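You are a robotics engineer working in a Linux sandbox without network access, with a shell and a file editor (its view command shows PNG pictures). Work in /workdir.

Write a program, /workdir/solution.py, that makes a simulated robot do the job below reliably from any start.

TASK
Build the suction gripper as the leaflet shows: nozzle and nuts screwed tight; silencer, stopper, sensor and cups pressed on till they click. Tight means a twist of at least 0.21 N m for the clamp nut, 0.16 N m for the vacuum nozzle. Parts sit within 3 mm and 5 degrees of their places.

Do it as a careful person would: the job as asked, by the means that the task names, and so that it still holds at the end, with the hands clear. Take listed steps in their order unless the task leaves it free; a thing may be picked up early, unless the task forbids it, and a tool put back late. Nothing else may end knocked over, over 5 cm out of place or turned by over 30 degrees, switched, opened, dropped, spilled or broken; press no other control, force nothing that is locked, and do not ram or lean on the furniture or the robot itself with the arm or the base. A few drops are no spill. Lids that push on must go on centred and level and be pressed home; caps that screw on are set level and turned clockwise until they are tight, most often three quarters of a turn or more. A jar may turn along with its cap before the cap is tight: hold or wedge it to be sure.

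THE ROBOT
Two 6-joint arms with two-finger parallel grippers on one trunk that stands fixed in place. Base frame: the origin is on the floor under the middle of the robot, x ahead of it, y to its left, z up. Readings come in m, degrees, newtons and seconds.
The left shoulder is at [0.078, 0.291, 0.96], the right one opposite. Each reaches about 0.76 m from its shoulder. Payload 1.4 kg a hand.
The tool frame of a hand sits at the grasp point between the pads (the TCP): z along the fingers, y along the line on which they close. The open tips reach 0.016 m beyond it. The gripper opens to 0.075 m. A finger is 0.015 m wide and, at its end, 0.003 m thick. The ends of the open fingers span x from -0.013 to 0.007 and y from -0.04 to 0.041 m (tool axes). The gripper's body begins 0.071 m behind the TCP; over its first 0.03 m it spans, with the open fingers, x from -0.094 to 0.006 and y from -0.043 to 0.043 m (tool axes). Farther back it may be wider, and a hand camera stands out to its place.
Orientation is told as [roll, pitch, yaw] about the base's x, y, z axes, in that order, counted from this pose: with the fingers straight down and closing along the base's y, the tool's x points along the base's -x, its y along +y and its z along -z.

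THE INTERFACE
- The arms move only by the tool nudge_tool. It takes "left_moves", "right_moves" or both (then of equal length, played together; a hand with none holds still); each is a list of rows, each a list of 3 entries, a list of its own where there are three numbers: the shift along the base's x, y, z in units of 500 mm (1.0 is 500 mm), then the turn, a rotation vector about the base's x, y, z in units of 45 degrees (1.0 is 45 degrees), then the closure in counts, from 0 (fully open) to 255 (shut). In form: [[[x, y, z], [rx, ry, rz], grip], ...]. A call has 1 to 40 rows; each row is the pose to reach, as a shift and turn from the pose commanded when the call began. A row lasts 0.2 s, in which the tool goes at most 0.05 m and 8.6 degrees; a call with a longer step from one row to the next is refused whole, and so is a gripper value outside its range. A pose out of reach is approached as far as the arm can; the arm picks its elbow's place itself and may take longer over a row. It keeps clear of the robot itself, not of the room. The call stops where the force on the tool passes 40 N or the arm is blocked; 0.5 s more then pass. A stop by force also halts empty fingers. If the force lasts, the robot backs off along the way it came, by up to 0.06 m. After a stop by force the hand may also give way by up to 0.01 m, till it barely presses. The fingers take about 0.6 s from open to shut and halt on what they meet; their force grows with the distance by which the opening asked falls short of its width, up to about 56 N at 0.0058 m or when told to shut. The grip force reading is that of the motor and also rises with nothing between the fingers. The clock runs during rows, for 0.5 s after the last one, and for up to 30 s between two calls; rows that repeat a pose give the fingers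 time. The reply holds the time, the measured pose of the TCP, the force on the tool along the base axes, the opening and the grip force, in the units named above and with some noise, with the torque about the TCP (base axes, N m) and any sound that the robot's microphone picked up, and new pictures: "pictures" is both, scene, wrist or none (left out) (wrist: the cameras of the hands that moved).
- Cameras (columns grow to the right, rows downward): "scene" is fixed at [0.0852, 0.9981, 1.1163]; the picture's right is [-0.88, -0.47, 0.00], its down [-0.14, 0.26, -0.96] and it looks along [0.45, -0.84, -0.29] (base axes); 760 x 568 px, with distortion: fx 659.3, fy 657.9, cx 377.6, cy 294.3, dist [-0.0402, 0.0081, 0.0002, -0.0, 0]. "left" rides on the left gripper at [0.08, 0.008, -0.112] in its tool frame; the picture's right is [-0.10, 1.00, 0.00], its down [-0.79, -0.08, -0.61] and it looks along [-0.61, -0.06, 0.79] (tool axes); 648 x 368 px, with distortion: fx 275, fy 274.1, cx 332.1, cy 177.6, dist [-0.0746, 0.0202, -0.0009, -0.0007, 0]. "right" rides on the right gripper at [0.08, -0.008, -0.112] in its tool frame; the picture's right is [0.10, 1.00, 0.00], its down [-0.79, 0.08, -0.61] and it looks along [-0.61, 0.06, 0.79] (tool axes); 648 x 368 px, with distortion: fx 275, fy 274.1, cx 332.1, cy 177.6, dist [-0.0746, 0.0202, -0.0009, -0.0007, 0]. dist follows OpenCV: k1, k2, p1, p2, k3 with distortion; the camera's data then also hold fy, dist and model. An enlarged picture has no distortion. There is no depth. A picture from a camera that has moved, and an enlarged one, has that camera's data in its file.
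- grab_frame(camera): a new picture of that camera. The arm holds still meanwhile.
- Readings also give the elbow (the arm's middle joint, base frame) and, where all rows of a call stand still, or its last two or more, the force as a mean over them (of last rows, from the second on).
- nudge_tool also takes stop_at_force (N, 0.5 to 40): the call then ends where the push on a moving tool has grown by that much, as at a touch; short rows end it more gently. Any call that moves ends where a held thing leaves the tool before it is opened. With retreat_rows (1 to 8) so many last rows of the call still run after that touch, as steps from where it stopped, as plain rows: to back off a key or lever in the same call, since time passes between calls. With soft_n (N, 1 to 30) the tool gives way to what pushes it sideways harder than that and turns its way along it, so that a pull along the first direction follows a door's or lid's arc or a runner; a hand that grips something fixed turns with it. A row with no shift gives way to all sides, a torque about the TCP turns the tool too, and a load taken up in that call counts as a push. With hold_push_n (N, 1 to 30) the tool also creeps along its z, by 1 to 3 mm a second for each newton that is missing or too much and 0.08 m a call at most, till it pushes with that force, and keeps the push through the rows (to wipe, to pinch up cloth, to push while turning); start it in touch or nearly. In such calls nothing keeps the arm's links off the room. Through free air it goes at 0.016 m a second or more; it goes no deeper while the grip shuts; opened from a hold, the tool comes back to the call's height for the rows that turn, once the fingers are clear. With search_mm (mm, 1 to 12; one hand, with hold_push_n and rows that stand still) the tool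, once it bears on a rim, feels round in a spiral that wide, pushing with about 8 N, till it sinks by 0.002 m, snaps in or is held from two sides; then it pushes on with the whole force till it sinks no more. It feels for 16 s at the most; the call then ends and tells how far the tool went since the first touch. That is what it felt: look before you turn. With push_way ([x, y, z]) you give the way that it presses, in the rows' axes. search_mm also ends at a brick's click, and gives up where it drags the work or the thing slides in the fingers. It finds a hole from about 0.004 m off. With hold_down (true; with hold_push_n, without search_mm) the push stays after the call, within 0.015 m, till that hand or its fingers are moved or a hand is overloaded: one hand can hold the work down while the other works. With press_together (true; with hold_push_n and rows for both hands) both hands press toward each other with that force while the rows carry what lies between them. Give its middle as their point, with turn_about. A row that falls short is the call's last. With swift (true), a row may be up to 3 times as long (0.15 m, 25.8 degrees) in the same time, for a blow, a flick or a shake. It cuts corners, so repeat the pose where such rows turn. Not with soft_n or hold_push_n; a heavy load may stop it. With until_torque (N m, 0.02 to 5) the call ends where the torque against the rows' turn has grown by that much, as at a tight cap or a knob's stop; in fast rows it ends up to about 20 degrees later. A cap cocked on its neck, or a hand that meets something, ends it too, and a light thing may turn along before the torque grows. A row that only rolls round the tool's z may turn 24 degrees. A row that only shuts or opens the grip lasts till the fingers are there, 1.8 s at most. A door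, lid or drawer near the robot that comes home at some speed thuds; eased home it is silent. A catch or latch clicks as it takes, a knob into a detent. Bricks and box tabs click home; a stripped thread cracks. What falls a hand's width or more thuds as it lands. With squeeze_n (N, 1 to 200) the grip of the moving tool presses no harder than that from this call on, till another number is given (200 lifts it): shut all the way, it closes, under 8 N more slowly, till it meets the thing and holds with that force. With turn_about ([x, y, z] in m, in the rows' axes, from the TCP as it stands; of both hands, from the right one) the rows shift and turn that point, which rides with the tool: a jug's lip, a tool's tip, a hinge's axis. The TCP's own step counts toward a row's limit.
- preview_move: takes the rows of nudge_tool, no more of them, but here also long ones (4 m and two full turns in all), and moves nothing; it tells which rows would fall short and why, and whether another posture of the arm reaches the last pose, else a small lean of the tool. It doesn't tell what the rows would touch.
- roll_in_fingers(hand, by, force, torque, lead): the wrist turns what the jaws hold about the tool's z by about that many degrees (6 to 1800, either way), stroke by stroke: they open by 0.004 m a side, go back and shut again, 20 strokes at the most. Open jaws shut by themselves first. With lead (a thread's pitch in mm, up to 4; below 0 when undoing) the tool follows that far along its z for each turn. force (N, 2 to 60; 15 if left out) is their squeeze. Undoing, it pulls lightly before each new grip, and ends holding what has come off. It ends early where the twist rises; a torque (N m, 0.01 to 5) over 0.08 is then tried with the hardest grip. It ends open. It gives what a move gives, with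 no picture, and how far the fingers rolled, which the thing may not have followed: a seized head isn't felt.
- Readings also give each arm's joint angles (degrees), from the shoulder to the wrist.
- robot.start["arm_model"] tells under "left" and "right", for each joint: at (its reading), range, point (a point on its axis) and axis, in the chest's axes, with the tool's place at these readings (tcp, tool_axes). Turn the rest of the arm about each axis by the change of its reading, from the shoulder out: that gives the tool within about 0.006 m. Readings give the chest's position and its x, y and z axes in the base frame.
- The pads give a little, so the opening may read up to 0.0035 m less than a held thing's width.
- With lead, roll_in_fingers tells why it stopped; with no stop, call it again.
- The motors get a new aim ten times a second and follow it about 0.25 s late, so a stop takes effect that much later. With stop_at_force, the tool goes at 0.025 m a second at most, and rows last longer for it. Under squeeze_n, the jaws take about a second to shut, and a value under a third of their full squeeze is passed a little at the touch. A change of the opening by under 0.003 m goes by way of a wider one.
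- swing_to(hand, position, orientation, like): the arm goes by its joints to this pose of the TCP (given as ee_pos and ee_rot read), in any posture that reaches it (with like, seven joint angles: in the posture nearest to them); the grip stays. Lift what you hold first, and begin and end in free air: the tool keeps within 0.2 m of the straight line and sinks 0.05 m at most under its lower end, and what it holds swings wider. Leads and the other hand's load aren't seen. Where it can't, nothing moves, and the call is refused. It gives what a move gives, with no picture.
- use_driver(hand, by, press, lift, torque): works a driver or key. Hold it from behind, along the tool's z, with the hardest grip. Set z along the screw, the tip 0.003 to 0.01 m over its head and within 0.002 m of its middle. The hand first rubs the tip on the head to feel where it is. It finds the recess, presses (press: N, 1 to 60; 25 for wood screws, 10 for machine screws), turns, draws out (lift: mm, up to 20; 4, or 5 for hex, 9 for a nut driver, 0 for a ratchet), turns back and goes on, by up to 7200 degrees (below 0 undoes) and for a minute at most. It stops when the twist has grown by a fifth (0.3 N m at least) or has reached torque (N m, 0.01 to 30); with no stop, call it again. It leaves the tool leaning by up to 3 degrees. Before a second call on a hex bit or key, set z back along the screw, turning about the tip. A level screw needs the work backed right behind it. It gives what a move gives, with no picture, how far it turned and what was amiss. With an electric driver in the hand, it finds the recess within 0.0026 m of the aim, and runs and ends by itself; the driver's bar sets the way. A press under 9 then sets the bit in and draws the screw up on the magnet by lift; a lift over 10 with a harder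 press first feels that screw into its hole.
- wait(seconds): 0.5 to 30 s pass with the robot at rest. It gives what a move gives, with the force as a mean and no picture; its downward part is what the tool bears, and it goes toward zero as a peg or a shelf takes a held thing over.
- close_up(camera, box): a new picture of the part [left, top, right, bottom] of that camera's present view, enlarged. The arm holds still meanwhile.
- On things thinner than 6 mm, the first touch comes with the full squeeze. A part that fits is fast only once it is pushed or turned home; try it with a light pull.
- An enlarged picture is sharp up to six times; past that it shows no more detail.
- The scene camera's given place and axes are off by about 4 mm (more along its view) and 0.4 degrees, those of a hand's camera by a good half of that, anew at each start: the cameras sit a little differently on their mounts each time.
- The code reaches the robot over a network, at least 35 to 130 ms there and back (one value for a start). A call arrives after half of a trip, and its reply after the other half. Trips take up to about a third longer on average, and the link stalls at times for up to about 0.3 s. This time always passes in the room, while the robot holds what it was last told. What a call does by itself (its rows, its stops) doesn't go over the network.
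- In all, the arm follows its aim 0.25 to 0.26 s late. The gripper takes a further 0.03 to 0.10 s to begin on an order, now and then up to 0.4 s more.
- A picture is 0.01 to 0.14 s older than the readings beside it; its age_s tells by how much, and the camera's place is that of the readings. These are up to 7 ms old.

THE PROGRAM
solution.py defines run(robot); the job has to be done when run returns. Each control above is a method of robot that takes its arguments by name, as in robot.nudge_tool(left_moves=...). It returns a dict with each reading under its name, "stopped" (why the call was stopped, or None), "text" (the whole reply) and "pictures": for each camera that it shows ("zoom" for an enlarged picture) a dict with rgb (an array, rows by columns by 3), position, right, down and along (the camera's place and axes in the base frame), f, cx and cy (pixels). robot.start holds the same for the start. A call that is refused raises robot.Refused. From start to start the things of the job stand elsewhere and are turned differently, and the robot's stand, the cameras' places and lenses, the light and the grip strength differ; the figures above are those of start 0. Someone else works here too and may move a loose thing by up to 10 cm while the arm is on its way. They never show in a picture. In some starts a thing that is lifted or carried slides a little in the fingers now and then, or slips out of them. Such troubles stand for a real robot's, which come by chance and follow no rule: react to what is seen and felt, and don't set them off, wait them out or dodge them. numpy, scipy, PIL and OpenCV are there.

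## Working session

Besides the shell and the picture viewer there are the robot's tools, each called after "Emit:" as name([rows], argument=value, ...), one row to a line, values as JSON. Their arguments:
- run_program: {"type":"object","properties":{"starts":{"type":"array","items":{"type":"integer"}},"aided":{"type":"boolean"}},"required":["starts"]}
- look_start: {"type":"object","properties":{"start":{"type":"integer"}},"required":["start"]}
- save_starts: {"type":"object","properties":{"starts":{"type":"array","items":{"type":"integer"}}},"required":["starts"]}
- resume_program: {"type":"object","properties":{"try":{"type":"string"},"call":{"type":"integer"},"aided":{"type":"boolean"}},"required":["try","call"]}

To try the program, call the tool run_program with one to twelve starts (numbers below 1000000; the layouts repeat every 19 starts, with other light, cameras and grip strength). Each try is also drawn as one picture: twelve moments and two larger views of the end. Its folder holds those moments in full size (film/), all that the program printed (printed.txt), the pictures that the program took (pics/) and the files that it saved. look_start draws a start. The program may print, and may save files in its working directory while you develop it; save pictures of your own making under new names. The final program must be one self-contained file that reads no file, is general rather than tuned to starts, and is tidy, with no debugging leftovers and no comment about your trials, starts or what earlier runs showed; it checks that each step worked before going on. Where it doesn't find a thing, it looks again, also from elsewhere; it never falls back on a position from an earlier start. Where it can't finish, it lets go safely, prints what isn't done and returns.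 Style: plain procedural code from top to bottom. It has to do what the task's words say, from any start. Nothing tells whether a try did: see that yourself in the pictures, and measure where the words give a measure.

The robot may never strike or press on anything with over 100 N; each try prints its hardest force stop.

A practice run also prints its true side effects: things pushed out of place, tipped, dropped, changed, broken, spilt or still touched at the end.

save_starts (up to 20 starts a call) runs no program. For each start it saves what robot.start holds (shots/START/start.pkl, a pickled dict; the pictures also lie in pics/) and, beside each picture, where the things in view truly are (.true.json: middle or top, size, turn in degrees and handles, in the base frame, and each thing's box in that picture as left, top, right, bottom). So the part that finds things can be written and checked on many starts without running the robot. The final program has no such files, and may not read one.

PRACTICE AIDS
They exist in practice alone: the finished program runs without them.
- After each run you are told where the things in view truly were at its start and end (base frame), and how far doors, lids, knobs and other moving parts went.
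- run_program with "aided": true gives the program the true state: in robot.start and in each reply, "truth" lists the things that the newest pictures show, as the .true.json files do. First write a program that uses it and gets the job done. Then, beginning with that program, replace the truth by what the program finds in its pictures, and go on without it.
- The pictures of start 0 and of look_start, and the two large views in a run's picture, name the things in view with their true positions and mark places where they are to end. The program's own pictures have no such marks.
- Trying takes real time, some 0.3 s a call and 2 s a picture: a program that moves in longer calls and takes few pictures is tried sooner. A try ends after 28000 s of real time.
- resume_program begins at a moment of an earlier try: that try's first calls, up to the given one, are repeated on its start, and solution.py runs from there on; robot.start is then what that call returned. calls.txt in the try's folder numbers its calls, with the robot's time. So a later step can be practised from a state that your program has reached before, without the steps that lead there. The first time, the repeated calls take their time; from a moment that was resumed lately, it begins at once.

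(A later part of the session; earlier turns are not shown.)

Emit:
run_program(starts=[128,129,130,131,132,133,135,136,137,138,140,141])

```text
start 128: the program ran to its end; ended at 3005 s after 1514 calls; force stops 0; side effects: none; picture: runs/037_start128/film.png
truly, at the start (base frame, m): hub plate middle [0.428, -0.058, 0.759], turned 89.0 degrees; long arm middle [0.55, 0.181, 0.76], turned 10.0 degrees; long arm middle [0.396, 0.12, 0.76], turned -3.0 degrees; short arm middle [0.513, 0.317, 0.76], turned 72.0 degrees; short arm middle [0.272, 0.048, 0.76], turned 7.0 degrees; clamp nut middle [0.531, 0.116, 0.747], turned 55.0 degrees; suction cup middle [0.588, -0.081, 0.753], turned -44.0 degrees; clamp nut middle [0.242, -0.301, 0.747], turned -50.0 degrees; suction cup middle [0.337, -0.451, 0.753], turned 84.0 degrees; clamp nut middle [0.418, -0.297, 0.747], turned -40.0 degrees; suction cup middle [0.239, -0.152, 0.753], turned 57.0 degrees; clamp nut middle [0.262, -0.089, 0.747], turned -145.0 degrees; suction cup middle [0.443, -0.396, 0.753], turned 92.0 degrees; vacuum nozzle middle [0.743, -0.316, 0.757], turned -7.0 degrees; silencer middle [0.304, -0.042, 0.752], turned 27.0 degrees; sheet sensor middle [0.551, -0.181, 0.769], turned 44.0 degrees
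truly, at the end (base frame, m): hub plate middle [0.388, -0.095, 0.759], turned 76.0 degrees; long arm middle [0.307, -0.168, 0.772], turned -139.0 degrees; long arm middle [0.426, -0.197, 0.772], turned -69.0 degrees; short arm middle [0.461, -0.019, 0.772], turned 40.0 degrees; short arm middle [0.358, 0.006, 0.772], turned 112.0 degrees; clamp nut middle [0.436, -0.04, 0.773], turned 13.0 degrees; suction cup middle [0.485, 0.002, 0.795], turned -33.0 degrees; clamp nut middle [0.409, -0.153, 0.773], turned -57.0 degrees; suction cup middle [0.271, -0.199, 0.795], turned 135.0 degrees; clamp nut middle [0.37, -0.024, 0.773], turned -10.0 degrees; suction cup middle [0.346, 0.036, 0.795], turned -31.0 degrees; clamp nut middle [0.343, -0.137, 0.773], turned -174.0 degrees; suction cup middle [0.443, -0.242, 0.795], turned 113.0 degrees; vacuum nozzle middle [0.39, -0.088, 0.769], turned 10.0 degrees; silencer middle [0.39, -0.088, 0.791], turned 34.0 degrees; sheet sensor middle [0.425, -0.097, 0.771], turned 130.0 degrees
The suction gripper is built.
troubles 1

start 129: the program ran to its end; ended at 2985 s after 1541 calls; force stops 0; side effects: none; picture: runs/037_start129/film.png
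truly, at the start (base frame, m): hub plate middle [0.513, 0.035, 0.759], turned 180.0 degrees; long arm middle [0.403, 0.227, 0.76], turned -59.0 degrees; long arm middle [0.411, 0.356, 0.76], turned 149.0 degrees; short arm middle [0.507, 0.196, 0.76], turned 83.0 degrees; short arm middle [0.567, 0.36, 0.76], turned -117.0 degrees; clamp nut middle [0.368, 0.132, 0.747], turned 41.0 degrees; suction cup middle [0.505, -0.176, 0.753], turned 80.0 degrees; clamp nut middle [0.281, -0.083, 0.747], turned 139.0 degrees; suction cup middle [0.487, -0.095, 0.753], turned -159.0 degrees; clamp nut middle [0.313, -0.153, 0.747], turned 70.0 degrees; suction cup middle [0.493, -0.389, 0.753], turned -67.0 degrees; clamp nut middle [0.408, -0.397, 0.747], turned -177.0 degrees; suction cup middle [0.551, -0.555, 0.753], turned -40.0 degrees; vacuum nozzle middle [0.468, -0.28, 0.757], turned 106.0 degrees; silencer middle [0.486, -0.232, 0.752], turned 179.0 degrees; sheet sensor middle [0.618, -0.089, 0.769], turned -143.0 degrees
truly, at the end (base frame, m): hub plate middle [0.395, 0.092, 0.759], turned 158.0 degrees; long arm middle [0.502, 0.115, 0.772], turned 13.0 degrees; long arm middle [0.457, 0.002, 0.772], turned -56.0 degrees; short arm middle [0.33, 0.174, 0.772], turned 123.0 degrees; short arm middle [0.291, 0.076, 0.772], turned -166.0 degrees; clamp nut middle [0.431, 0.041, 0.773], turned 18.0 degrees; suction cup middle [0.483, -0.038, 0.795], turned 24.0 degrees; clamp nut middle [0.348, 0.147, 0.773], turned 128.0 degrees; suction cup middle [0.548, 0.126, 0.795], turned -116.0 degrees; clamp nut middle [0.456, 0.104, 0.773], turned 100.0 degrees; suction cup middle [0.26, 0.067, 0.795], turned 7.0 degrees; clamp nut middle [0.323, 0.084, 0.773],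 turned -123.0 degrees; suction cup middle [0.313, 0.201, 0.795], turned 52.0 degrees; vacuum nozzle middle [0.389, 0.094, 0.769], turned -83.0 degrees; silencer middle [0.389, 0.094, 0.791], turned 178.0 degrees; sheet sensor middle [0.403, 0.128, 0.771], turned -165.0 degrees
The suction gripper is built.
troubles 0

start 130: the program ran to its end; ended at 3166 s after 1648 calls; force stops 0; side effects: none; picture: runs/037_start130/film.png
truly, at the start (base frame, m): hub plate middle [0.482, 0.06, 0.759], turned -15.0 degrees; long arm middle [0.621, 0.253, 0.76], turned 103.0 degrees; long arm middle [0.486, 0.43, 0.76], turned -153.0 degrees; short arm middle [0.757, 0.341, 0.76], turned -126.0 degrees; short arm middle [0.371, 0.242, 0.76], turned 25.0 degrees; clamp nut middle [0.487, 0.291, 0.747], turned 157.0 degrees; suction cup middle [0.691, -0.434, 0.753], turned 19.0 degrees; clamp nut middle [0.465, 0.35, 0.747], turned 132.0 degrees; suction cup middle [0.433, -0.379, 0.753], turned 0.0 degrees; clamp nut middle [0.418, -0.088, 0.747], turned 81.0 degrees; suction cup middle [0.634, -0.089, 0.753], turned 11.0 degrees; clamp nut middle [0.476, -0.124, 0.747], turned 104.0 degrees; suction cup middle [0.347, -0.176, 0.753], turned -50.0 degrees; vacuum nozzle middle [0.662, -0.18, 0.757], turned 60.0 degrees; silencer middle [0.526, -0.159, 0.752], turned -18.0 degrees; sheet sensor middle [0.376, -0.326, 0.769], turned 125.0 degrees
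truly, at the end (base frame, m): hub plate middle [0.393, 0.104, 0.759], turned -96.0 degrees; long arm middle [0.463, 0.188, 0.772], turned 49.0 degrees; long arm middle [0.341, 0.2, 0.772], turned 120.0 degrees; short arm middle [0.332, 0.019, 0.772], turned -131.0 degrees; short arm middle [0.436, 0.008, 0.772], turned -61.0 degrees; clamp nut middle [0.421, 0.037, 0.773], turned 80.0 degrees; suction cup middle [0.494, 0.224, 0.795], turned 81.0 degrees; clamp nut middle [0.364, 0.159, 0.773], turned 84.0 degrees; suction cup middle [0.311, -0.006, 0.795], turned 60.0 degrees; clamp nut middle [0.353, 0.043, 0.773], turned 63.0 degrees; suction cup middle [0.317, 0.241, 0.795], turned 28.0 degrees; clamp nut middle [0.432, 0.152, 0.773], turned 114.0 degrees; suction cup middle [0.452, -0.02, 0.795], turned -31.0 degrees; vacuum nozzle middle [0.393, 0.098, 0.769], turned 103.0 degrees; silencer middle [0.393, 0.098, 0.791], turned 15.0 degrees; sheet sensor middle [0.356, 0.101, 0.771], turned -91.0 degrees
The suction gripper is built.
troubles 1

start 131: the program ran to its end; ended at 3480 s after 1812 calls; force stops 0; side effects: none; picture: runs/037_start131/film.png
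truly, at the start (base frame, m): hub plate middle [0.531, 0.03, 0.759], turned 90.0 degrees; long arm middle [0.69, 0.204, 0.76], turned -149.0 degrees; long arm middle [0.568, 0.34, 0.76], turned -156.0 degrees; short arm middle [0.383, 0.229, 0.76], turned -29.0 degrees; short arm middle [0.34, 0.336, 0.76], turned 99.0 degrees; clamp nut middle [0.513, 0.201, 0.747], turned -47.0 degrees; suction cup middle [0.406, -0.097, 0.753], turned -23.0 degrees; clamp nut middle [0.367, -0.015, 0.747], turned 114.0 degrees; suction cup middle [0.29, -0.251, 0.753], turned -95.0 degrees; clamp nut middle [0.305, 0.068, 0.747], turned 47.0 degrees; suction cup middle [0.291, -0.369, 0.753], turned -145.0 degrees; clamp nut middle [0.32, -0.089, 0.747], turned 101.0 degrees; suction cup middle [0.531, -0.251, 0.754], turned 99.0 degrees; vacuum nozzle middle [0.652, -0.214, 0.757], turned 89.0 degrees; silencer middle [0.571, -0.149, 0.752], turned 20.0 degrees; sheet sensor middle [0.478, -0.258, 0.769], turned 118.0 degrees
truly, at the end (base frame, m): hub plate middle [0.378, 0.076, 0.759], turned 142.0 degrees; long arm middle [0.413, -0.028, 0.772], turned -72.0 degrees; long arm middle [0.487, 0.069, 0.772], turned -3.0 degrees; short arm middle [0.339, 0.173, 0.772], turned 107.0 degrees; short arm middle [0.274, 0.089, 0.772], turned 178.0 degrees; clamp nut middle [0.307, 0.088, 0.773], turned -115.0 degrees; suction cup middle [0.242, 0.09, 0.795], turned 16.0 degrees; clamp nut middle [0.348, 0.142, 0.773], turned 137.0 degrees; suction cup middle [0.427, -0.073, 0.795], turned -76.0 degrees; clamp nut middle [0.398, 0.017, 0.773], turned 0.0 degrees; suction cup middle [0.291, -0.369, 0.753], turned -145.0 degrees; clamp nut middle [0.44, 0.071, 0.773], turned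 119.0 degrees; suction cup middle [0.531, -0.251, 0.754], turned 99.0 degrees; vacuum nozzle middle [0.373, 0.079, 0.769], turned -136.0 degrees; silencer middle [0.373, 0.079, 0.791], turned 63.0 degrees; sheet sensor middle [0.396, 0.109, 0.771], turned -169.0 degrees
Not done: cup, cup
troubles 20

start 132: the program ran to its end; ended at 3076 s after 1540 calls; force stops 0; side effects: none; picture: runs/037_start132/film.png
truly, at the start (base frame, m): hub plate middle [0.499, 0.146, 0.759], turned -88.0 degrees; long arm middle [0.46, 0.493, 0.76], turned 94.0 degrees; long arm middle [0.436, 0.301, 0.76], turned 13.0 degrees; short arm middle [0.251, 0.219, 0.76], turned -70.0 degrees; short arm middle [0.257, 0.408, 0.76], turned 38.0 degrees; clamp nut middle [0.347, 0.164, 0.747], turned -126.0 degrees; suction cup middle [0.428, -0.238, 0.753], turned 50.0 degrees; clamp nut middle [0.336, 0.105, 0.747], turned 142.0 degrees; suction cup middle [0.282, 0.015, 0.753], turned -156.0 degrees; clamp nut middle [0.554, 0.289, 0.747], turned -81.0 degrees; suction cup middle [0.472, -0.01, 0.753], turned -24.0 degrees; clamp nut middle [0.237, -0.214, 0.747], turned -110.0 degrees; suction cup middle [0.43, -0.328, 0.753], turned -108.0 degrees; vacuum nozzle middle [0.354, -0.366, 0.757], turned -50.0 degrees; silencer middle [0.34, 0.042, 0.752], turned -145.0 degrees; sheet sensor middle [0.285, 0.129, 0.769], turned 78.0 degrees
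truly, at the end (base frame, m): hub plate middle [0.444, 0.187, 0.759], turned -98.0 degrees; long arm middle [0.395, 0.284, 0.772], turned 118.0 degrees; long arm middle [0.517, 0.268, 0.772], turned 47.0 degrees; short arm middle [0.378, 0.104, 0.772], turned -133.0 degrees; short arm middle [0.483, 0.089, 0.772], turned -63.0 degrees; clamp nut middle [0.485, 0.233, 0.773], turned -141.0 degrees; suction cup middle [0.549, 0.302, 0.795], turned 115.0 degrees; clamp nut middle [0.417, 0.242, 0.773], turned 128.0 degrees; suction cup middle [0.356, 0.08, 0.795], turned -149.0 degrees; clamp nut middle [0.468, 0.118, 0.773], turned -148.0 degrees; suction cup middle [0.373, 0.327, 0.795], turned 102.0 degrees; suction cup middle [0.498, 0.06, 0.795], turned -68.0 degrees; vacuum nozzle middle [0.443, 0.18, 0.769], turned 53.0 degrees; silencer middle [0.443, 0.18, 0.791], turned -82.0 degrees; sheet sensor middle [0.406, 0.185, 0.771], turned 111.0 degrees; blanking stopper middle [0.479, 0.175, 0.754], turned -126.0 degrees
The suction gripper is built.
troubles 1

start 133: the program ran to its end; ended at 3013 s after 1567 calls; force stops 0; side effects: none; picture: runs/037_start133/film.png
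truly, at the start (base frame, m): hub plate middle [0.505, 0.158, 0.759], turned -90.0 degrees; long arm middle [0.502, 0.387, 0.76], turned -55.0 degrees; long arm middle [0.622, 0.521, 0.76], turned 39.0 degrees; short arm middle [0.658, 0.353, 0.76], turned 107.0 degrees; short arm middle [0.393, 0.513, 0.76], turned -112.0 degrees; clamp nut middle [0.615, 0.265, 0.747], turned -91.0 degrees; suction cup middle [0.467, -0.007, 0.753], turned 65.0 degrees; clamp nut middle [0.415, 0.421, 0.747], turned 28.0 degrees; suction cup middle [0.507, -0.095, 0.753], turned 131.0 degrees; clamp nut middle [0.386, 0.199, 0.747], turned -148.0 degrees; suction cup middle [0.6, -0.375, 0.753], turned 167.0 degrees; clamp nut middle [0.493, -0.211, 0.747], turned -66.0 degrees; suction cup middle [0.562, 0.006, 0.753], turned 153.0 degrees; vacuum nozzle middle [0.661, 0.103, 0.757], turned -27.0 degrees; silencer middle [0.326, -0.089, 0.752], turned -123.0 degrees; sheet sensor middle [0.436, -0.26, 0.769], turned -118.0 degrees
truly, at the end (base frame, m): hub plate middle [0.451, 0.181, 0.759], turned -104.0 degrees; long arm middle [0.532, 0.254, 0.772], turned 41.0 degrees; long arm middle [0.413, 0.284, 0.772], turned 111.0 degrees; short arm middle [0.48, 0.08, 0.772], turned -69.0 degrees; short arm middle [0.378, 0.106, 0.772], turned -139.0 degrees; clamp nut middle [0.431, 0.24, 0.773], turned -128.0 degrees; suction cup middle [0.353, 0.085, 0.795], turned 149.0 degrees; clamp nut middle [0.496, 0.223, 0.773], turned -12.0 degrees; suction cup middle [0.568, 0.285, 0.795], turned 176.0 degrees; clamp nut middle [0.468, 0.111, 0.773], turned 174.0 degrees; suction cup middle [0.396, 0.328, 0.795], turned -82.0 degrees; clamp nut middle [0.402, 0.127, 0.773], turned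 -63.0 degrees; vacuum nozzle middle [0.449, 0.175, 0.769], turned -27.0 degrees; silencer middle [0.449, 0.175, 0.791], turned -96.0 degrees; sheet sensor middle [0.413, 0.184, 0.771], turned -42.0 degrees; blanking stopper middle [0.485, 0.166, 0.754], turned 174.0 degrees
The suction gripper is built.
troubles 0

start 135: the program ran to its end; ended at 3288 s after 1662 calls; force stops 0; side effects: none; picture: runs/037_start135/film.png
truly, at the start (base frame, m): hub plate middle [0.555, 0.071, 0.759], turned 166.0 degrees; long arm middle [0.508, 0.214, 0.76], turned -1.0 degrees; long arm middle [0.547, 0.409, 0.76], turned 97.0 degrees; short arm middle [0.665, 0.3, 0.76], turned 85.0 degrees; short arm middle [0.561, 0.276, 0.76], turned -25.0 degrees; clamp nut middle [0.42, 0.27, 0.747], turned -26.0 degrees; suction cup middle [0.657, -0.086, 0.753], turned -92.0 degrees; clamp nut middle [0.443, 0.329, 0.747], turned -67.0 degrees; suction cup middle [0.679, -0.204, 0.753], turned -135.0 degrees; clamp nut middle [0.395, 0.061, 0.747], turned 101.0 degrees; suction cup middle [0.34, -0.176, 0.753], turned 169.0 degrees; clamp nut middle [0.505, -0.088, 0.747], turned -75.0 degrees; suction cup middle [0.492, -0.359, 0.753], turned 85.0 degrees; vacuum nozzle middle [0.383, -0.048, 0.757], turned -162.0 degrees; silencer middle [0.507, -0.292, 0.752], turned 167.0 degrees; sheet sensor middle [0.483, -0.204, 0.769], turned 128.0 degrees
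truly, at the end (base frame, m): hub plate middle [0.418, 0.111, 0.759], turned 167.0 degrees; long arm middle [0.519, 0.151, 0.772], turned 23.0 degrees; long arm middle [0.492, 0.031, 0.772], turned -48.0 degrees; short arm middle [0.317, 0.079, 0.772], turned -157.0 degrees; short arm middle [0.34, 0.181, 0.772], turned 133.0 degrees; clamp nut middle [0.475, 0.132, 0.773], turned -24.0 degrees; suction cup middle [0.563, 0.169, 0.795], turned -71.0 degrees; clamp nut middle [0.461, 0.066, 0.773], turned -142.0 degrees; suction cup middle [0.524, -0.004, 0.795], turned -125.0 degrees; clamp nut middle [0.362, 0.158, 0.773], turned 65.0 degrees; suction cup middle [0.318, 0.205, 0.795], turned -148.0 degrees; clamp nut middle [0.347, 0.091, 0.773], turned -106.0 degrees; suction cup middle [0.287, 0.067, 0.795], turned 149.0 degrees; vacuum nozzle middle [0.411, 0.112, 0.769], turned -114.0 degrees; silencer middle [0.411, 0.112, 0.791], turned -136.0 degrees; sheet sensor middle [0.42, 0.148, 0.771], turned 136.0 degrees
The suction gripper is built.
troubles 1

start 136: the program ran to its end; ended at 3067 s after 1565 calls; force stops 0; side effects: none; picture: runs/037_start136/film.png
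truly, at the start (base frame, m): hub plate middle [0.437, -0.034, 0.759], turned -110.0 degrees; long arm middle [0.608, 0.114, 0.76], turned 106.0 degrees; long arm middle [0.509, 0.321, 0.76], turned 13.0 degrees; short arm middle [0.464, 0.203, 0.76], turned 58.0 degrees; short arm middle [0.3, 0.316, 0.76], turned 15.0 degrees; clamp nut middle [0.295, 0.18, 0.747], turned 59.0 degrees; suction cup middle [0.467, -0.421, 0.753], turned 137.0 degrees; clamp nut middle [0.467, -0.197, 0.747], turned 173.0 degrees; suction cup middle [0.604, -0.548, 0.753], turned -129.0 degrees; clamp nut middle [0.264, -0.155, 0.747], turned -110.0 degrees; suction cup middle [0.604, -0.102, 0.753], turned -79.0 degrees; clamp nut middle [0.283, 0.033, 0.747], turned 98.0 degrees; suction cup middle [0.33, -0.317, 0.753], turned -104.0 degrees; vacuum nozzle middle [0.268, -0.3, 0.757], turned 86.0 degrees; silencer middle [0.631, -0.285, 0.752], turned 147.0 degrees; sheet sensor middle [0.575, -0.012, 0.769], turned -79.0 degrees
truly, at the end (base frame, m): hub plate middle [0.401, 0.007, 0.759], turned -95.0 degrees; long arm middle [0.348, 0.103, 0.772], turned 120.0 degrees; long arm middle [0.47, 0.092, 0.772], turned 50.0 degrees; short arm middle [0.445, -0.088, 0.772], turned -60.0 degrees; short arm middle [0.34, -0.079, 0.772], turned -130.0 degrees; clamp nut middle [0.372, 0.062, 0.773], turned 32.0 degrees; suction cup middle [0.32, -0.104, 0.795], turned -175.0 degrees; clamp nut middle [0.429, -0.06, 0.773], turned 176.0 degrees; suction cup middle [0.501, 0.128, 0.795], turned -68.0 degrees; clamp nut middle [0.44, 0.056, 0.773], turned -132.0 degrees; suction cup middle [0.325, 0.144, 0.795], turned -47.0 degrees; clamp nut middle [0.362, -0.054, 0.773], turned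 65.0 degrees; suction cup middle [0.462, -0.116, 0.795], turned -75.0 degrees; vacuum nozzle middle [0.401, 0.001, 0.769], turned 146.0 degrees; silencer middle [0.401, 0.001, 0.791], turned -179.0 degrees; sheet sensor middle [0.364, 0.004, 0.771], turned -94.0 degrees
The suction gripper is built.
troubles 1

start 137: the program ran to its end; ended at 3161 s after 1650 calls; force stops 0; side effects: none; picture: runs/037_start137/film.png
truly, at the start (base frame, m): hub plate middle [0.567, 0.177, 0.759], turned 8.0 degrees; long arm middle [0.712, 0.494, 0.76], turned -166.0 degrees; long arm middle [0.489, 0.424, 0.76], turned 117.0 degrees; short arm middle [0.365, 0.349, 0.76], turned 82.0 degrees; short arm middle [0.348, 0.547, 0.76], turned 99.0 degrees; clamp nut middle [0.404, 0.44, 0.747], turned -133.0 degrees; suction cup middle [0.68, -0.136, 0.753], turned -15.0 degrees; clamp nut middle [0.649, 0.336, 0.747], turned 38.0 degrees; suction cup middle [0.447, 0.034, 0.753], turned -178.0 degrees; clamp nut middle [0.361, -0.227, 0.747], turned 42.0 degrees; suction cup middle [0.344, -0.156, 0.753], turned -19.0 degrees; clamp nut middle [0.353, 0.164, 0.747], turned 174.0 degrees; suction cup middle [0.7, -0.297, 0.753], turned 147.0 degrees; vacuum nozzle middle [0.689, -0.055, 0.757], turned -45.0 degrees; silencer middle [0.54, -0.271, 0.752], turned 131.0 degrees; sheet sensor middle [0.493, -0.227, 0.769], turned -145.0 degrees
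truly, at the end (base frame, m): hub plate middle [0.441, 0.248, 0.759], turned 60.0 degrees; long arm middle [0.343, 0.201, 0.772], turned -155.0 degrees; long arm middle [0.448, 0.139, 0.772], turned -86.0 degrees; short arm middle [0.442, 0.353, 0.772], turned 94.0 degrees; short arm middle [0.533, 0.3, 0.772], turned 24.0 degrees; clamp nut middle [0.503, 0.286, 0.773], turned -167.0 degrees; suction cup middle [0.451, 0.091, 0.795], turned 12.0 degrees; clamp nut middle [0.445, 0.321, 0.773], turned 16.0 degrees; suction cup middle [0.299, 0.181, 0.795], turned -143.0 degrees; clamp nut middle [0.445, 0.186, 0.773], turned 76.0 degrees; suction cup middle [0.439, 0.386, 0.795], turned 60.0 degrees; clamp nut middle [0.386, 0.221, 0.773], turned 150.0 degrees; suction cup middle [0.562, 0.313, 0.795], turned -131.0 degrees; vacuum nozzle middle [0.445, 0.253, 0.769], turned -3.0 degrees; silencer middle [0.445, 0.253, 0.791], turned -109.0 degrees; sheet sensor middle [0.476, 0.235, 0.771], turned -51.0 degrees
The suction gripper is built.
troubles 0

start 138: the program ran to its end; ended at 3622 s after 1973 calls; force stops 0; side effects: none; picture: runs/037_start138/film.png
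truly, at the start (base frame, m): hub plate middle [0.594, 0.015, 0.759], turned -90.0 degrees; long arm middle [0.692, 0.378, 0.76], turned -97.0 degrees; long arm middle [0.439, 0.332, 0.76], turned 104.0 degrees; short arm middle [0.543, 0.255, 0.76], turned -54.0 degrees; short arm middle [0.412, 0.486, 0.76], turned -113.0 degrees; clamp nut middle [0.537, 0.156, 0.747], turned 3.0 degrees; suction cup middle [0.549, -0.26, 0.753], turned 86.0 degrees; clamp nut middle [0.468, -0.029, 0.747], turned -71.0 degrees; suction cup middle [0.51, -0.378, 0.753], turned -112.0 degrees; clamp nut middle [0.33, 0.241, 0.747], turned -11.0 degrees; suction cup middle [0.47, -0.278, 0.753], turned 118.0 degrees; clamp nut middle [0.493, -0.159, 0.747], turned 46.0 degrees; suction cup middle [0.322, -0.201, 0.753], turned 105.0 degrees; vacuum nozzle middle [0.458, 0.04, 0.757], turned 143.0 degrees; silencer middle [0.315, 0.006, 0.752], turned -154.0 degrees; sheet sensor middle [0.442, 0.219, 0.769], turned -3.0 degrees
truly, at the end (base frame, m): hub plate middle [0.397, 0.022, 0.759], turned -98.0 degrees; long arm middle [0.471, 0.103, 0.772], turned 47.0 degrees; long arm middle [0.35, 0.121, 0.772], turned 117.0 degrees; short arm middle [0.436, -0.076, 0.772], turned -64.0 degrees; short arm middle [0.332, -0.06, 0.772], turned -133.0 degrees; clamp nut middle [0.439, 0.068, 0.773], turned -144.0 degrees; suction cup middle [0.328, 0.163, 0.795], turned 140.0 degrees; clamp nut middle [0.355, -0.036, 0.773], turned -87.0 degrees; suction cup middle [0.504, 0.137, 0.795], turned -29.0 degrees; clamp nut middle [0.371, 0.078, 0.773], turned -88.0 degrees; suction cup middle [0.451, -0.105, 0.795], turned 142.0 degrees; clamp nut middle [0.422, -0.046, 0.773], turned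 45.0 degrees; suction cup middle [0.31, -0.084, 0.795], turned 119.0 degrees; vacuum nozzle middle [0.397, 0.016, 0.769], turned 74.0 degrees; silencer middle [0.397, 0.016, 0.791], turned -155.0 degrees; sheet sensor middle [0.36, 0.021, 0.771], turned -97.0 degrees
The suction gripper is built.
troubles 1

start 140: the program ran to its end; ended at 3580 s after 1878 calls; force stops 0; side effects: none; picture: runs/037_start140/film.png
truly, at the start (base frame, m): hub plate middle [0.557, 0.081, 0.759], turned 22.0 degrees; long arm middle [0.737, 0.327, 0.76], turned -17.0 degrees; long arm middle [0.381, 0.285, 0.76], turned -59.0 degrees; short arm middle [0.623, 0.308, 0.76], turned 94.0 degrees; short arm middle [0.542, 0.441, 0.76], turned 112.0 degrees; clamp nut middle [0.391, -0.016, 0.747], turned -172.0 degrees; suction cup middle [0.471, -0.092, 0.753], turned 19.0 degrees; clamp nut middle [0.534, -0.137, 0.747], turned 146.0 degrees; suction cup middle [0.392, -0.322, 0.753], turned -130.0 degrees; clamp nut middle [0.561, 0.292, 0.747], turned -154.0 degrees; suction cup middle [0.545, -0.207, 0.753], turned -154.0 degrees; clamp nut middle [0.381, -0.108, 0.747], turned 161.0 degrees; suction cup middle [0.549, -0.299, 0.753], turned -69.0 degrees; vacuum nozzle middle [0.477, -0.359, 0.757], turned 28.0 degrees; silencer middle [0.717, -0.056, 0.752], turned 94.0 degrees; sheet sensor middle [0.623, -0.078, 0.769], turned 180.0 degrees
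truly, at the end (base frame, m): hub plate middle [0.445, 0.161, 0.759], turned 84.0 degrees; long arm middle [0.374, 0.078, 0.772], turned -131.0 degrees; long arm middle [0.496, 0.064, 0.772], turned -62.0 degrees; short arm middle [0.507, 0.245, 0.772], turned 48.0 degrees; short arm middle [0.403, 0.257, 0.772], turned 119.0 degrees; clamp nut middle [0.473, 0.106, 0.773], turned 165.0 degrees; suction cup middle [0.343, 0.042, 0.795], turned 38.0 degrees; clamp nut middle [0.406, 0.113, 0.773], turned 152.0 degrees; suction cup middle [0.529, 0.27, 0.795], turned -34.0 degrees; clamp nut middle [0.486, 0.221, 0.773], turned -179.0 degrees; suction cup middle [0.387, 0.285, 0.795], turned -169.0 degrees; clamp nut middle [0.418, 0.229, 0.773], turned 175.0 degrees; suction cup middle [0.518, 0.022, 0.795], turned -29.0 degrees; sheet sensor middle [0.483, 0.163, 0.771], turned -151.0 degrees
The suction gripper is built.
troubles 2

start 141: the program ran to its end; ended at 3066 s after 1562 calls; force stops 0; side effects: none; picture: runs/037_start141/film.png
truly, at the start (base frame, m): hub plate middle [0.407, 0.048, 0.759], turned -88.0 degrees; long arm middle [0.497, 0.291, 0.76], turned 21.0 degrees; long arm middle [0.394, 0.407, 0.76], turned -103.0 degrees; short arm middle [0.296, 0.35, 0.76], turned -133.0 degrees; short arm middle [0.327, 0.22, 0.76], turned 148.0 degrees; clamp nut middle [0.618, 0.152, 0.747], turned -56.0 degrees; suction cup middle [0.354, -0.112, 0.753], turned -166.0 degrees; clamp nut middle [0.262, 0.085, 0.747], turned 46.0 degrees; suction cup middle [0.412, -0.358, 0.753], turned 151.0 degrees; clamp nut middle [0.278, -0.032, 0.747], turned -41.0 degrees; suction cup middle [0.586, -0.246, 0.753], turned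 -111.0 degrees; clamp nut middle [0.422, -0.158, 0.747], turned 0.0 degrees; suction cup middle [0.246, -0.195, 0.753], turned -25.0 degrees; vacuum nozzle middle [0.586, -0.048, 0.757], turned -51.0 degrees; silencer middle [0.563, 0.024, 0.752], turned -40.0 degrees; sheet sensor middle [0.534, -0.113, 0.769], turned -27.0 degrees
truly, at the end (base frame, m): hub plate middle [0.376, 0.026, 0.759], turned -92.0 degrees; long arm middle [0.44, 0.115, 0.772], turned 53.0 degrees; long arm middle [0.317, 0.119, 0.772], turned 124.0 degrees; short arm middle [0.426, -0.066, 0.772], turned -57.0 degrees; short arm middle [0.321, -0.062, 0.772], turned -127.0 degrees; clamp nut middle [0.412, 0.077, 0.773], turned -102.0 degrees; suction cup middle [0.469, 0.153, 0.795], turned -144.0 degrees; clamp nut middle [0.344, 0.079, 0.773], turned 25.0 degrees; suction cup middle [0.444, -0.093, 0.795], turned -170.0 degrees; clamp nut middle [0.408, -0.039, 0.773], turned -121.0 degrees; suction cup middle [0.291, 0.158, 0.795], turned -54.0 degrees; clamp nut middle [0.34, -0.037, 0.773], turned 19.0 degrees; suction cup middle [0.302, -0.089, 0.795], turned -13.0 degrees; silencer middle [0.376, 0.02, 0.791], turned -54.0 degrees; sheet sensor middle [0.339, 0.021, 0.771], turned -49.0 degrees
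The suction gripper is built.
troubles 0
```

```bash
cd /workdir; grep -h TROUBLE runs/037_start131/trace.txt | cut -d' ' -f3- | sort | uniq -c; grep -B8 -m1 TROUBLE runs/037_start131/trace.txt | cut -c1-140; grep "stand \[" runs/037_start131/trace.txt | sed -n '1,3p;$p'; for s in 128 130 132 135 136 138 140; do grep TROUBLE runs/037_start$s/trace.txt | sed "s/^/$s: /" | cut -c1-140; done; cat tools/mock.py | head -30
```

```text
     13 TROUBLE it found no way there; nothing moved
      7 TROUBLE the right arm does not come to its place
1413 2930s == checkpoint 15
1413 2930s pick cup [ 0.3  -0.37  0.74] {'hand': 'right', 'lean': 28, 'rank': 0} 3.6
1416 2936s   sounded 0.75 -0.5 -0.2 sag -0.3
1416 2936s   seen cup 0.74 [ 0.6  -0.38  0.28 -0.12 -0.06 -0.01]
1417 2938s adrift right [-0.07  4.74  1.43 -6.3   0.21 -0.09] [-22.89   2.55 152.34   6.11  17.42  35.08]
1418 2938s   sounded 0.76 -0.9 -0.2 sag -0.5
1418 2938s   seen cup 0.76 [-0.67  0.53 -0.12 -0.15 -0.05 -1.06]
1419 2940s adrift right [  0.03  10.48   2.67 -14.18   0.16  -0.13] [-22.83   8.1  154.15  -1.31  17.4   35.02]
1439 2962s TROUBLE the right arm does not come to its place
123 279s stand [0.38 0.08] 166 cost 4.2 ['nut']
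157 361s stand [0.38 0.08] 144 cost 2.7 ['cup', 'nut']
1441 2965s stand [0.38 0.08] 143 cost 0.7 []
1765 3441s stand [0.38 0.08] 143 cost 0.7 []
128: 1230 2491s TROUBLE the stopper is no longer where it was
130: 443 888s TROUBLE the long is no longer where it was
132: 157 372s TROUBLE the nut is no longer where it was
135: 1389 2791s TROUBLE the right arm was stopped: stopped in row 3 (right hand): the arm was blocked (hand on something outside); the comma
136: 1044 2075s TROUBLE the right arm does not come to its place
138: 208 482s TROUBLE the nut is no longer where it was
140: 211 452s TROUBLE the nozzle sits badly between the fingers
140: 1028 1991s TROUBLE the nut is no longer where it was
# mock.py run state : runs the planner offline with perfect motion and vision
exec(open('/workdir/tools/env.py').read())
run_,name=sys.argv[1:3]
L=load_log(run_); setup(L); load_state(run_,name)
if run_=='017':
    parts[:]=[p for p in parts if p.get('quality',1)>.62]; blank=np.zeros(MAP.shape[:2],np.uint8); bench.update(bare=blank.copy(),seen=blank.copy(),relief=blank)
    J={h:arms[h]['joints'] for h in HANDS}; pics=[pic_at(L,i) for i,l in enumerate(L) if l[2].get('overview')]
    for p in pics: bench['bare']|=(plan_view(p,'wood',0)[0]>.5).astype('u1')
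    chart_bench(pics); STEPS[0].update(part=parts[0],done=True)
    for s in sightings: s['miss']=1
    for p in parts:
        if p['kind']=='nozzle': p['pose']=flat_pose(.803,-.344)
LAG=LAG*0; LAG_PER_BURDEN=LAG_PER_BURDEN*0; TIGHT={k:-1 for k in TIGHT}
for h in HANDS: arms[h]['command']=arms[h]['joints']
robot.Refused=type('R',(Exception,),{}); worst=[1,'']
def play(hand,commands,**o):
    a=arms[hand]; a['parked']=False
    a['command']=a['joints']=np.array(commands[-1]); a['opening']=.02 if a['grip']==255 else .075*(1-a['grip']/255)
def anchor(h,q): arms[h].update(command=q,joints=q,adrift=False)
def snap(*a): return dict(call=0,pose=tool_pose(a[0]))
def show(*a): pass
def refine(p,k,T,*a,**kw):
    return (shifted(T,-UP*5*MM) if k in TIGHT and sys._getframe(1).f_code.co_name=='inspect' else T),.9
def locate(p,k,G,*a,**kw): return G[0],.9
def press(*a): sounds.append('snap')
def search(p,k,G,*a): return G
def is_on_thread(*a): return True
t0=time.time()
def log(*a):
    if not str(a[0]).startswith(' '): print('%3.0f'%(time.time()-t0),*a)
```

```bash
cd /workdir && cat src/30_arms.py src/40_motion.py
```

```text
# ---------------------------------------------------------------- the arms' geometry
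# Joints, in radians: base, shoulder, elbow, wrist pitch, wrist tilt, roll.

DOWN = np.diag([-1.0, 1.0, -1.0])
BASE = {hand: np.array([0.06, 0.3 * SIDE[hand], 0.0]) for hand in HANDS}
JOINT_POINTS = np.array([[0, 0, 0.96], [0.02, 0, 0.96], [0.02, 0, 1.224], [0.265, 0, 1.284], [0.265, 0, 1.21], [0.265, 0, 1.175]])
JOINT_AXES = np.array([[0, 0, 1.0], [0, 1, 0], [0, 1, 0], [0, 1, 0], [1, 0, 0], [0, 0, 1]])
JOINT_ZERO = np.array([0, 0, 90, 90, 0, 0]) * DEG
TCP_AT_ZERO = np.array([0.221, 0, 1.0437])
PAD = np.array([0, 0, 9 * MM])
LOWEST = np.array([-100, -40, 24, -80, -70, -113]) * DEG
HIGHEST = np.array([100, 112, 165, 80, 70, 113]) * DEG
EASY_ELBOW = 40 * DEG
STIFFNESS = np.array([80, 80, 80, 10, 10, 10.0])
LAG = np.array([0.35, 0.3, 0.3, 0.55, 0.6, 0.58]) * DEG
LAG_PER_BURDEN = np.array([[0, 0.09, 0.06, 0.33, 0, 0], [0, 0.12, 0.115, 0.37, 0, 0]]) * DEG

# Calibration: joint offsets, flex of three joints under gravity, the camera's seat, and its depth scale.
CALIBRATION_SPREAD = np.r_[np.array([1, 2, 2, 3, 3, 4, 0.12, 0.15, 0.7]) * DEG, [4 * MM] * 3, [0.4 * DEG] * 3, 0.006]

robot = None
arms = {}
parts = []
bench = {}
sightings = []
sounds = []


def new_arm():
    return dict(command=None, joints=None, opening=0.075, grip=0, load=None, adrift=True, parked=False,
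                calibration=np.zeros(len(CALIBRATION_SPREAD)), soundings={}, sag=np.zeros(6), tint=np.zeros(3), friction=np.ones((2, 6)))


def chain(hand, q):
    """The tool's pose and each joint's point and axis."""
    R, t, points, axes = np.eye(3), BASE[hand], [], []
    for point, axis, angle in zip(JOINT_POINTS, JOINT_AXES, q - JOINT_ZERO):
        points.append(R @ point + t)
        axes.append(R @ axis)
        step = turn(axis * angle)
        t, R = t + R @ (point - step @ point), R @ step
    return pose(R @ TCP_AT_ZERO + t, R @ DOWN), np.array(points), np.array(axes)


def burden(q):
    """The torque (N m) that gravity puts on each joint."""
    wrist = 0.1 + 1.5 * np.sin(q[..., 1] + q[..., 2] + q[..., 3])
    elbow = wrist + 5.1 * np.sin(q[..., 1] + q[..., 2] - 13.8 * DEG)
    none = 0 * wrist
    return np.stack([none, elbow + 8.4 * np.sin(q[..., 1]), elbow, wrist, none, none], -1)


def bend(q, calibration):
    """How far the links truly stand from what the motors read."""
    flex = np.r_[0, calibration[6:9] + np.array([0.06, 0.03, 0.5]) * DEG, 0, 0]
    return calibration[:6] + (burden(q) - [0, 9, 5, 0.4, 0, 0]) * flex


def sag_terms(hand, points):
    """What height error the calibration leaves is taken as a quadratic in the tool's place over the bench."""
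    u, v = (points[..., 0] - 0.45) / 0.25, (points[..., 1] - BASE[hand][1]) / 0.3
    return np.stack([np.ones_like(u), u, v, u * u / 2, u * v / 2, v * v / 2], -1)


def tool_pose(hand, q=None):
    q = arms[hand]["joints"] if q is None else q
    T = chain(hand, q + bend(q, arms[hand]["calibration"]))[0]
    return shifted(T, -UP * (sag_terms(hand, T[:3, 3]) @ arms[hand]["sag"]))


def jacobian(hand, q, point):
    _, points, axes = chain(hand, q + bend(q, arms[hand]["calibration"]))
    return np.vstack([np.cross(axes, point - points).T, axes.T])


def camera_seat(hand, calibration):
    s = SIDE[hand]
    axes = np.array([[-0.0978 * s, 0.9952, 0], [-0.7872, -0.0774 * s, -0.6118], [-0.6089, -0.0598 * s, 0.791]]).T
    return nudged(pose([0.08, 0.008 * s, -0.112], Rotation.from_matrix(axes).as_matrix()), calibration[9:15])


def solve(hand, T):
    """Motor angles for one or many true tool poses, and how far they stay within the joints' range."""
    wrist = T[..., :3, 3] - 0.044 * T[..., :3, 0] - 0.1663 * T[..., :3, 2] - BASE[hand]
    wrist[..., 2] += sag_terms(hand, T[..., :3, 3]) @ arms[hand]["sag"]
    base = np.arctan2(wrist[..., 1], wrist[..., 0])
    R = T[..., :3, :3] @ DOWN
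    c, s = np.cos(base)[..., None], np.sin(base)[..., None]
    ahead, aside = c * R[..., 0, :] + s * R[..., 1, :], c * R[..., 1, :] - s * R[..., 0, :]
    pitch = np.arctan2(ahead[..., 2], R[..., 2, 2])
    out = norm(wrist[..., :2]) + 0.074 * np.sin(pitch) - 0.02
    rise = wrist[..., 2] + 0.074 * np.cos(pitch) - 0.96
    upper, fore = 0.264, np.hypot(0.245, 0.06)
    fold = np.arccos(np.clip((out ** 2 + rise ** 2 - upper ** 2 - fore ** 2) / (2 * upper * fore), -1, 1))
    shoulder = np.arctan2(out, rise) - np.arctan2(fore * np.sin(fold), upper + fore * np.cos(fold))
    elbow = fold + np.arctan2(0.06, 0.245)
    true = np.stack([base, shoulder, elbow, pitch - shoulder - elbow + np.pi, -np.arcsin(np.clip(aside[..., 2], -1, 1)),
                     np.arctan2(aside[..., 0], aside[..., 1])], -1)
    q = true
    for _ in range(3):
        q = true - bend(q, arms[hand]["calibration"])
    return q, np.minimum(q - LOWEST, HIGHEST - q).min(-1)


def bearing(hand, point):
    return np.arctan2(point[..., 1] - BASE[hand][1], point[..., 0] - BASE[hand][0])


def stretch(hand, point):
    return norm(point[..., :2] - BASE[hand][:2])


def nearer_hand(point):
    return "left" if point[1] > 0 else "right"


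def hand_axes(yaw, lean):
    """Fingers down and closing level, heading along yaw, with the tips swung forward by lean."""
    return turn(UP * yaw) @ turn([0, -lean, 0]) @ DOWN


def finger_point(x, thick, z, side, opening):
    return np.array([x * MM, side * (opening / 2 + thick * MM), z * MM])


# ---------------------------------------------------------------- moving the soft arms

class Trouble(Exception):
    """A step has failed and has to be begun again."""


def take_readings(reply):
    for hand in HANDS:
        a, s = reply[hand + "_joint angles"], SIDE[hand]
        q = np.array([-s * a[0], a[1], a[3], a[4], s * (a[5] - 90), s * a[6]]) * DEG
        T, points, axes = chain(hand, q)
        read = pose(reply[hand + "_ee_pos"], Rotation.from_euler("xyz", reply[hand + "_ee_rot"], degrees=True).as_matrix() @ DOWN)
        rows = np.vstack([10 * np.cross(axes, T[:3, 3] - points).T, axes.T, np.eye(6)])
        miss = np.r_[difference(read, T) * [10, 10, 10, 1, 1, 1], np.zeros(6)]
        arms[hand].update(joints=q + np.linalg.lstsq(rows, miss, rcond=None)[0], opening=reply[hand + "_grip_width"])
    if reply.get("heard"):
        sounds.append(str(reply["heard"]))
        log("heard", reply["heard"])  #dbg
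    return reply


def play(hand, commands, **options):
    """Sends motor aims, one a row. A stop, or a nearly straight elbow, leaves the commanded pose in doubt."""
    arm = arms[hand]
    arm["parked"] = False
    aims = [arm["command"]]
    for q in commands:
        step = difference(chain(hand, q)[0], chain(hand, aims[-1])[0])
        aims += list(np.linspace(aims[-1], q, int(max(norm(step[:3]) / 0.046, norm(step[3:]) / (8 * DEG))) + 2)[1:])
    for first in range(1, len(aims), 20):
        batch = aims[first:first + 20]
        start = chain(hand, arm["command"])[0]
        steps = [difference(chain(hand, q)[0], start) for q in batch]
        rows = [[(d[:3] / 0.5).tolist(), (d[3:] / (45 * DEG)).tolist(), arm["grip"]] for d in steps]
        reply = take_readings(robot.nudge_tool(**{hand + "_moves": rows}, **options))
        arm.update(command=batch[-1], adrift=arm["adrift"] or min(q[2] for q in batch) < 33 * DEG)
        robot.note(h=hand, cmd=batch[-1], q=arm["joints"], T=tool_pose(hand))  #dbg
        if reply["stopped"]:
            arm.update(command=arm["joints"], adrift=True)
            raise Trouble("the %s arm was stopped: %s" % (hand, reply["stopped"]))


def anchor(hand, q):
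    """An absolute move in free air, after which the commanded pose is known again."""
    T, s, d = chain(hand, q)[0], SIDE[hand], q / DEG
    take_readings(robot.swing_to(hand=hand, position=T[:3, 3].tolist(),
                                 orientation=Rotation.from_matrix(T[:3, :3] @ DOWN).as_euler("xyz", degrees=True).tolist(),
                                 like=np.array([-s * d[0], d[1], 0, d[2], d[3], 90 + s * d[4], s * d[5]]).tolist()))
    arms[hand].update(command=q, adrift=False)


def lead(hand, q, way):
    """How far the aim has to run ahead of joints that slide that way (-1 to 1); with 0 it leaves them at rest."""
    forward, back = arms[hand]["friction"] * (LAG + LAG_PER_BURDEN * np.abs(burden(q)))
    return (forward - back) / 2 + way * (forward + back) / 2


def bearing_down(hand, q, point):
    """How far the aim has to lie beyond the joints for each newton with which a point of the tool pushes down."""
    return jacobian(hand, q, apply(tool_pose(hand, q), point))[2] / -STIFFNESS


def follow(hand, path, speed=1.0, free=True, push=0.0):
    """Runs along motor angles, easing in and out. In free air it learns the joints' friction from where they end."""
    arm = arms[hand]
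    path = np.vstack([arm["joints"], path])
    poses = [chain(hand, q)[0] for q in path]
    steps = np.array([difference(b, a) for a, b in zip(poses, poses[1:])])
    rates = [norm(steps[:, :3]) / 0.036, norm(steps[:, 3:]) / (7 * DEG), np.abs(np.diff(path[:, 2])) / (path[1:, 2] / 8)]
    length = np.r_[0, np.cumsum(np.max(rates, axis=0) + 1e-6)]
    count = int(length[-1] / speed) + 4
    pace = np.minimum(1, np.minimum(np.arange(1, count + 1) / 2.5, np.arange(count, 0, -1) / 4.5))
    marks = np.r_[0, np.cumsum(pace)] / pace.sum() * length[-1]
    aims = np.stack([np.interp(marks, length, column) for column in path.T], 1)
    ways = np.tanh(np.diff(aims, axis=0) / pace[:, None] / (0.08 * DEG))
    rows = list(zip(aims[1:], ways)) + [(aims[-1], ways[-1]), (aims[-1], 0)]
    play(hand, [q + lead(hand, q, way) + (push and push * bearing_down(hand, q, PAD)) for q, way in rows])
    short = aims[-1] - arm["joints"]
    if np.abs(short).max() > 3 * DEG:
        arm["adrift"] = True
        log("adrift", hand, short / DEG, aims[-1] / DEG)  #dbg
    elif free:
        for j in np.flatnonzero(np.abs(ways[-3:].mean(0)) > 0.99):
            row = int(ways[-1, j] < 0)
            arm["friction"][row, j] = np.clip(arm["friction"][row, j] + 0.15 * short[j] / DEG * ways[-1, j], 0.5, 1.7)


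def glide(hand, goal, speed=0.4, free=True):
    """Moves the tool along a straight line."""
    start = tool_pose(hand)
    step = difference(goal, start)
    q, room = solve(hand, np.array([nudged(start, step * s) for s in np.linspace(0, 1, 13)[1:]]))
    if room.min() < -5 * DEG:
        raise Trouble("out of the %s arm's reach" % hand)
    follow(hand, q, speed, free)


def inch(hand, change, boost):
    """A small move of the joints: a ramp for those that go far enough to slide evenly, a pulse for the others."""
    q = arms[hand]["joints"]
    way, size = np.sign(change), np.abs(change)
    rest = lead(hand, q, 0)
    slide = lead(hand, q, way) + way * boost / 2
    pulse = rest + 1.5 * (slide - rest) + change / 0.45
    ramp_rows = [q + change / 2 + slide, q + change + slide, q + change + slide]
    pulse_rows = [q + rest, q + pulse, q + rest]
    play(hand, [np.where(size > 0.4 * DEG, a, b) for a, b in zip(ramp_rows, pulse_rows)] + [q + change + rest])
    return arms[hand]["joints"] - q


def correction(hand, goal, point, gauge):
    """The least change of the joints that brings a point of the tool to where the goal has it, and the miss by the gauge."""
    T = tool_pose(hand)
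    miss = gauge @ np.r_[apply(goal, point) - apply(T, point), difference(goal, T)[3:]]
    J = gauge @ jacobian(hand, arms[hand]["joints"], apply(T, point))
    ease = np.array([0.2, 0.3, 0.3, 1.2, 1.2, 1.2]) * DEG * max(1, norm(miss) / 2)
    used = np.ones(6)
    for _ in range(3):
        change = np.linalg.solve((J * used).T @ (J * used) + np.diag(ease ** -2), (J * used).T @ miss)
        used = np.abs(change) > np.array([0.1, 0.1, 0.15, 0.03, 0.03, 0.12]) * DEG
    return change * used, max(norm(miss[:2]), np.abs(miss[2:]).max())


def settle(hand, goal, point, across, height, tilt=0.8 * DEG, way=UP):
    """Works a point of the tool onto the line that runs that way through its goal, against the joints' stiction.
    Each joint is pushed harder or softer by how it answered."""
    gauge, boost = np.diag(1 / np.array([across, across, height, tilt, tilt, tilt])), np.zeros(6)
    gauge[:2, 2] = -way[:2] / way[2] / across
    for attempt in range(20):
        change, miss = correction(hand, goal, point, gauge)
        if miss < 1 + attempt / 8 + (attempt > 14) * MM / across:
            robot.note(settle=(attempt, miss, across))  #dbg
            return
        boost += np.clip((change - inch(hand, change, boost)) * np.sign(change), -0.3 * DEG, 0.15 * DEG)
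    arms[hand]["adrift"] = True
    raise Trouble("the %s arm does not come to its place" % hand)


def set_grip(hand, opening, squeeze=200):
    arms[hand]["grip"] = int(np.clip(round(255 * (1 - opening / 0.075)), 0, 255))
    play(hand, [arms[hand]["command"]] * 2, squeeze_n=squeeze)


def press(hand, goal, point, forces):
    """Holds the tool toward the goal while a point of it pushes down with these forces, one a row."""
    q = solve(hand, goal)[0]
    play(hand, [q + lead(hand, q, 0) + force * bearing_down(hand, q, point) for force in forces])


def relax(hand):
    q = arms[hand]["joints"]
    play(hand, np.linspace(arms[hand]["command"], q + lead(hand, q, 0), 4)[1:])
```

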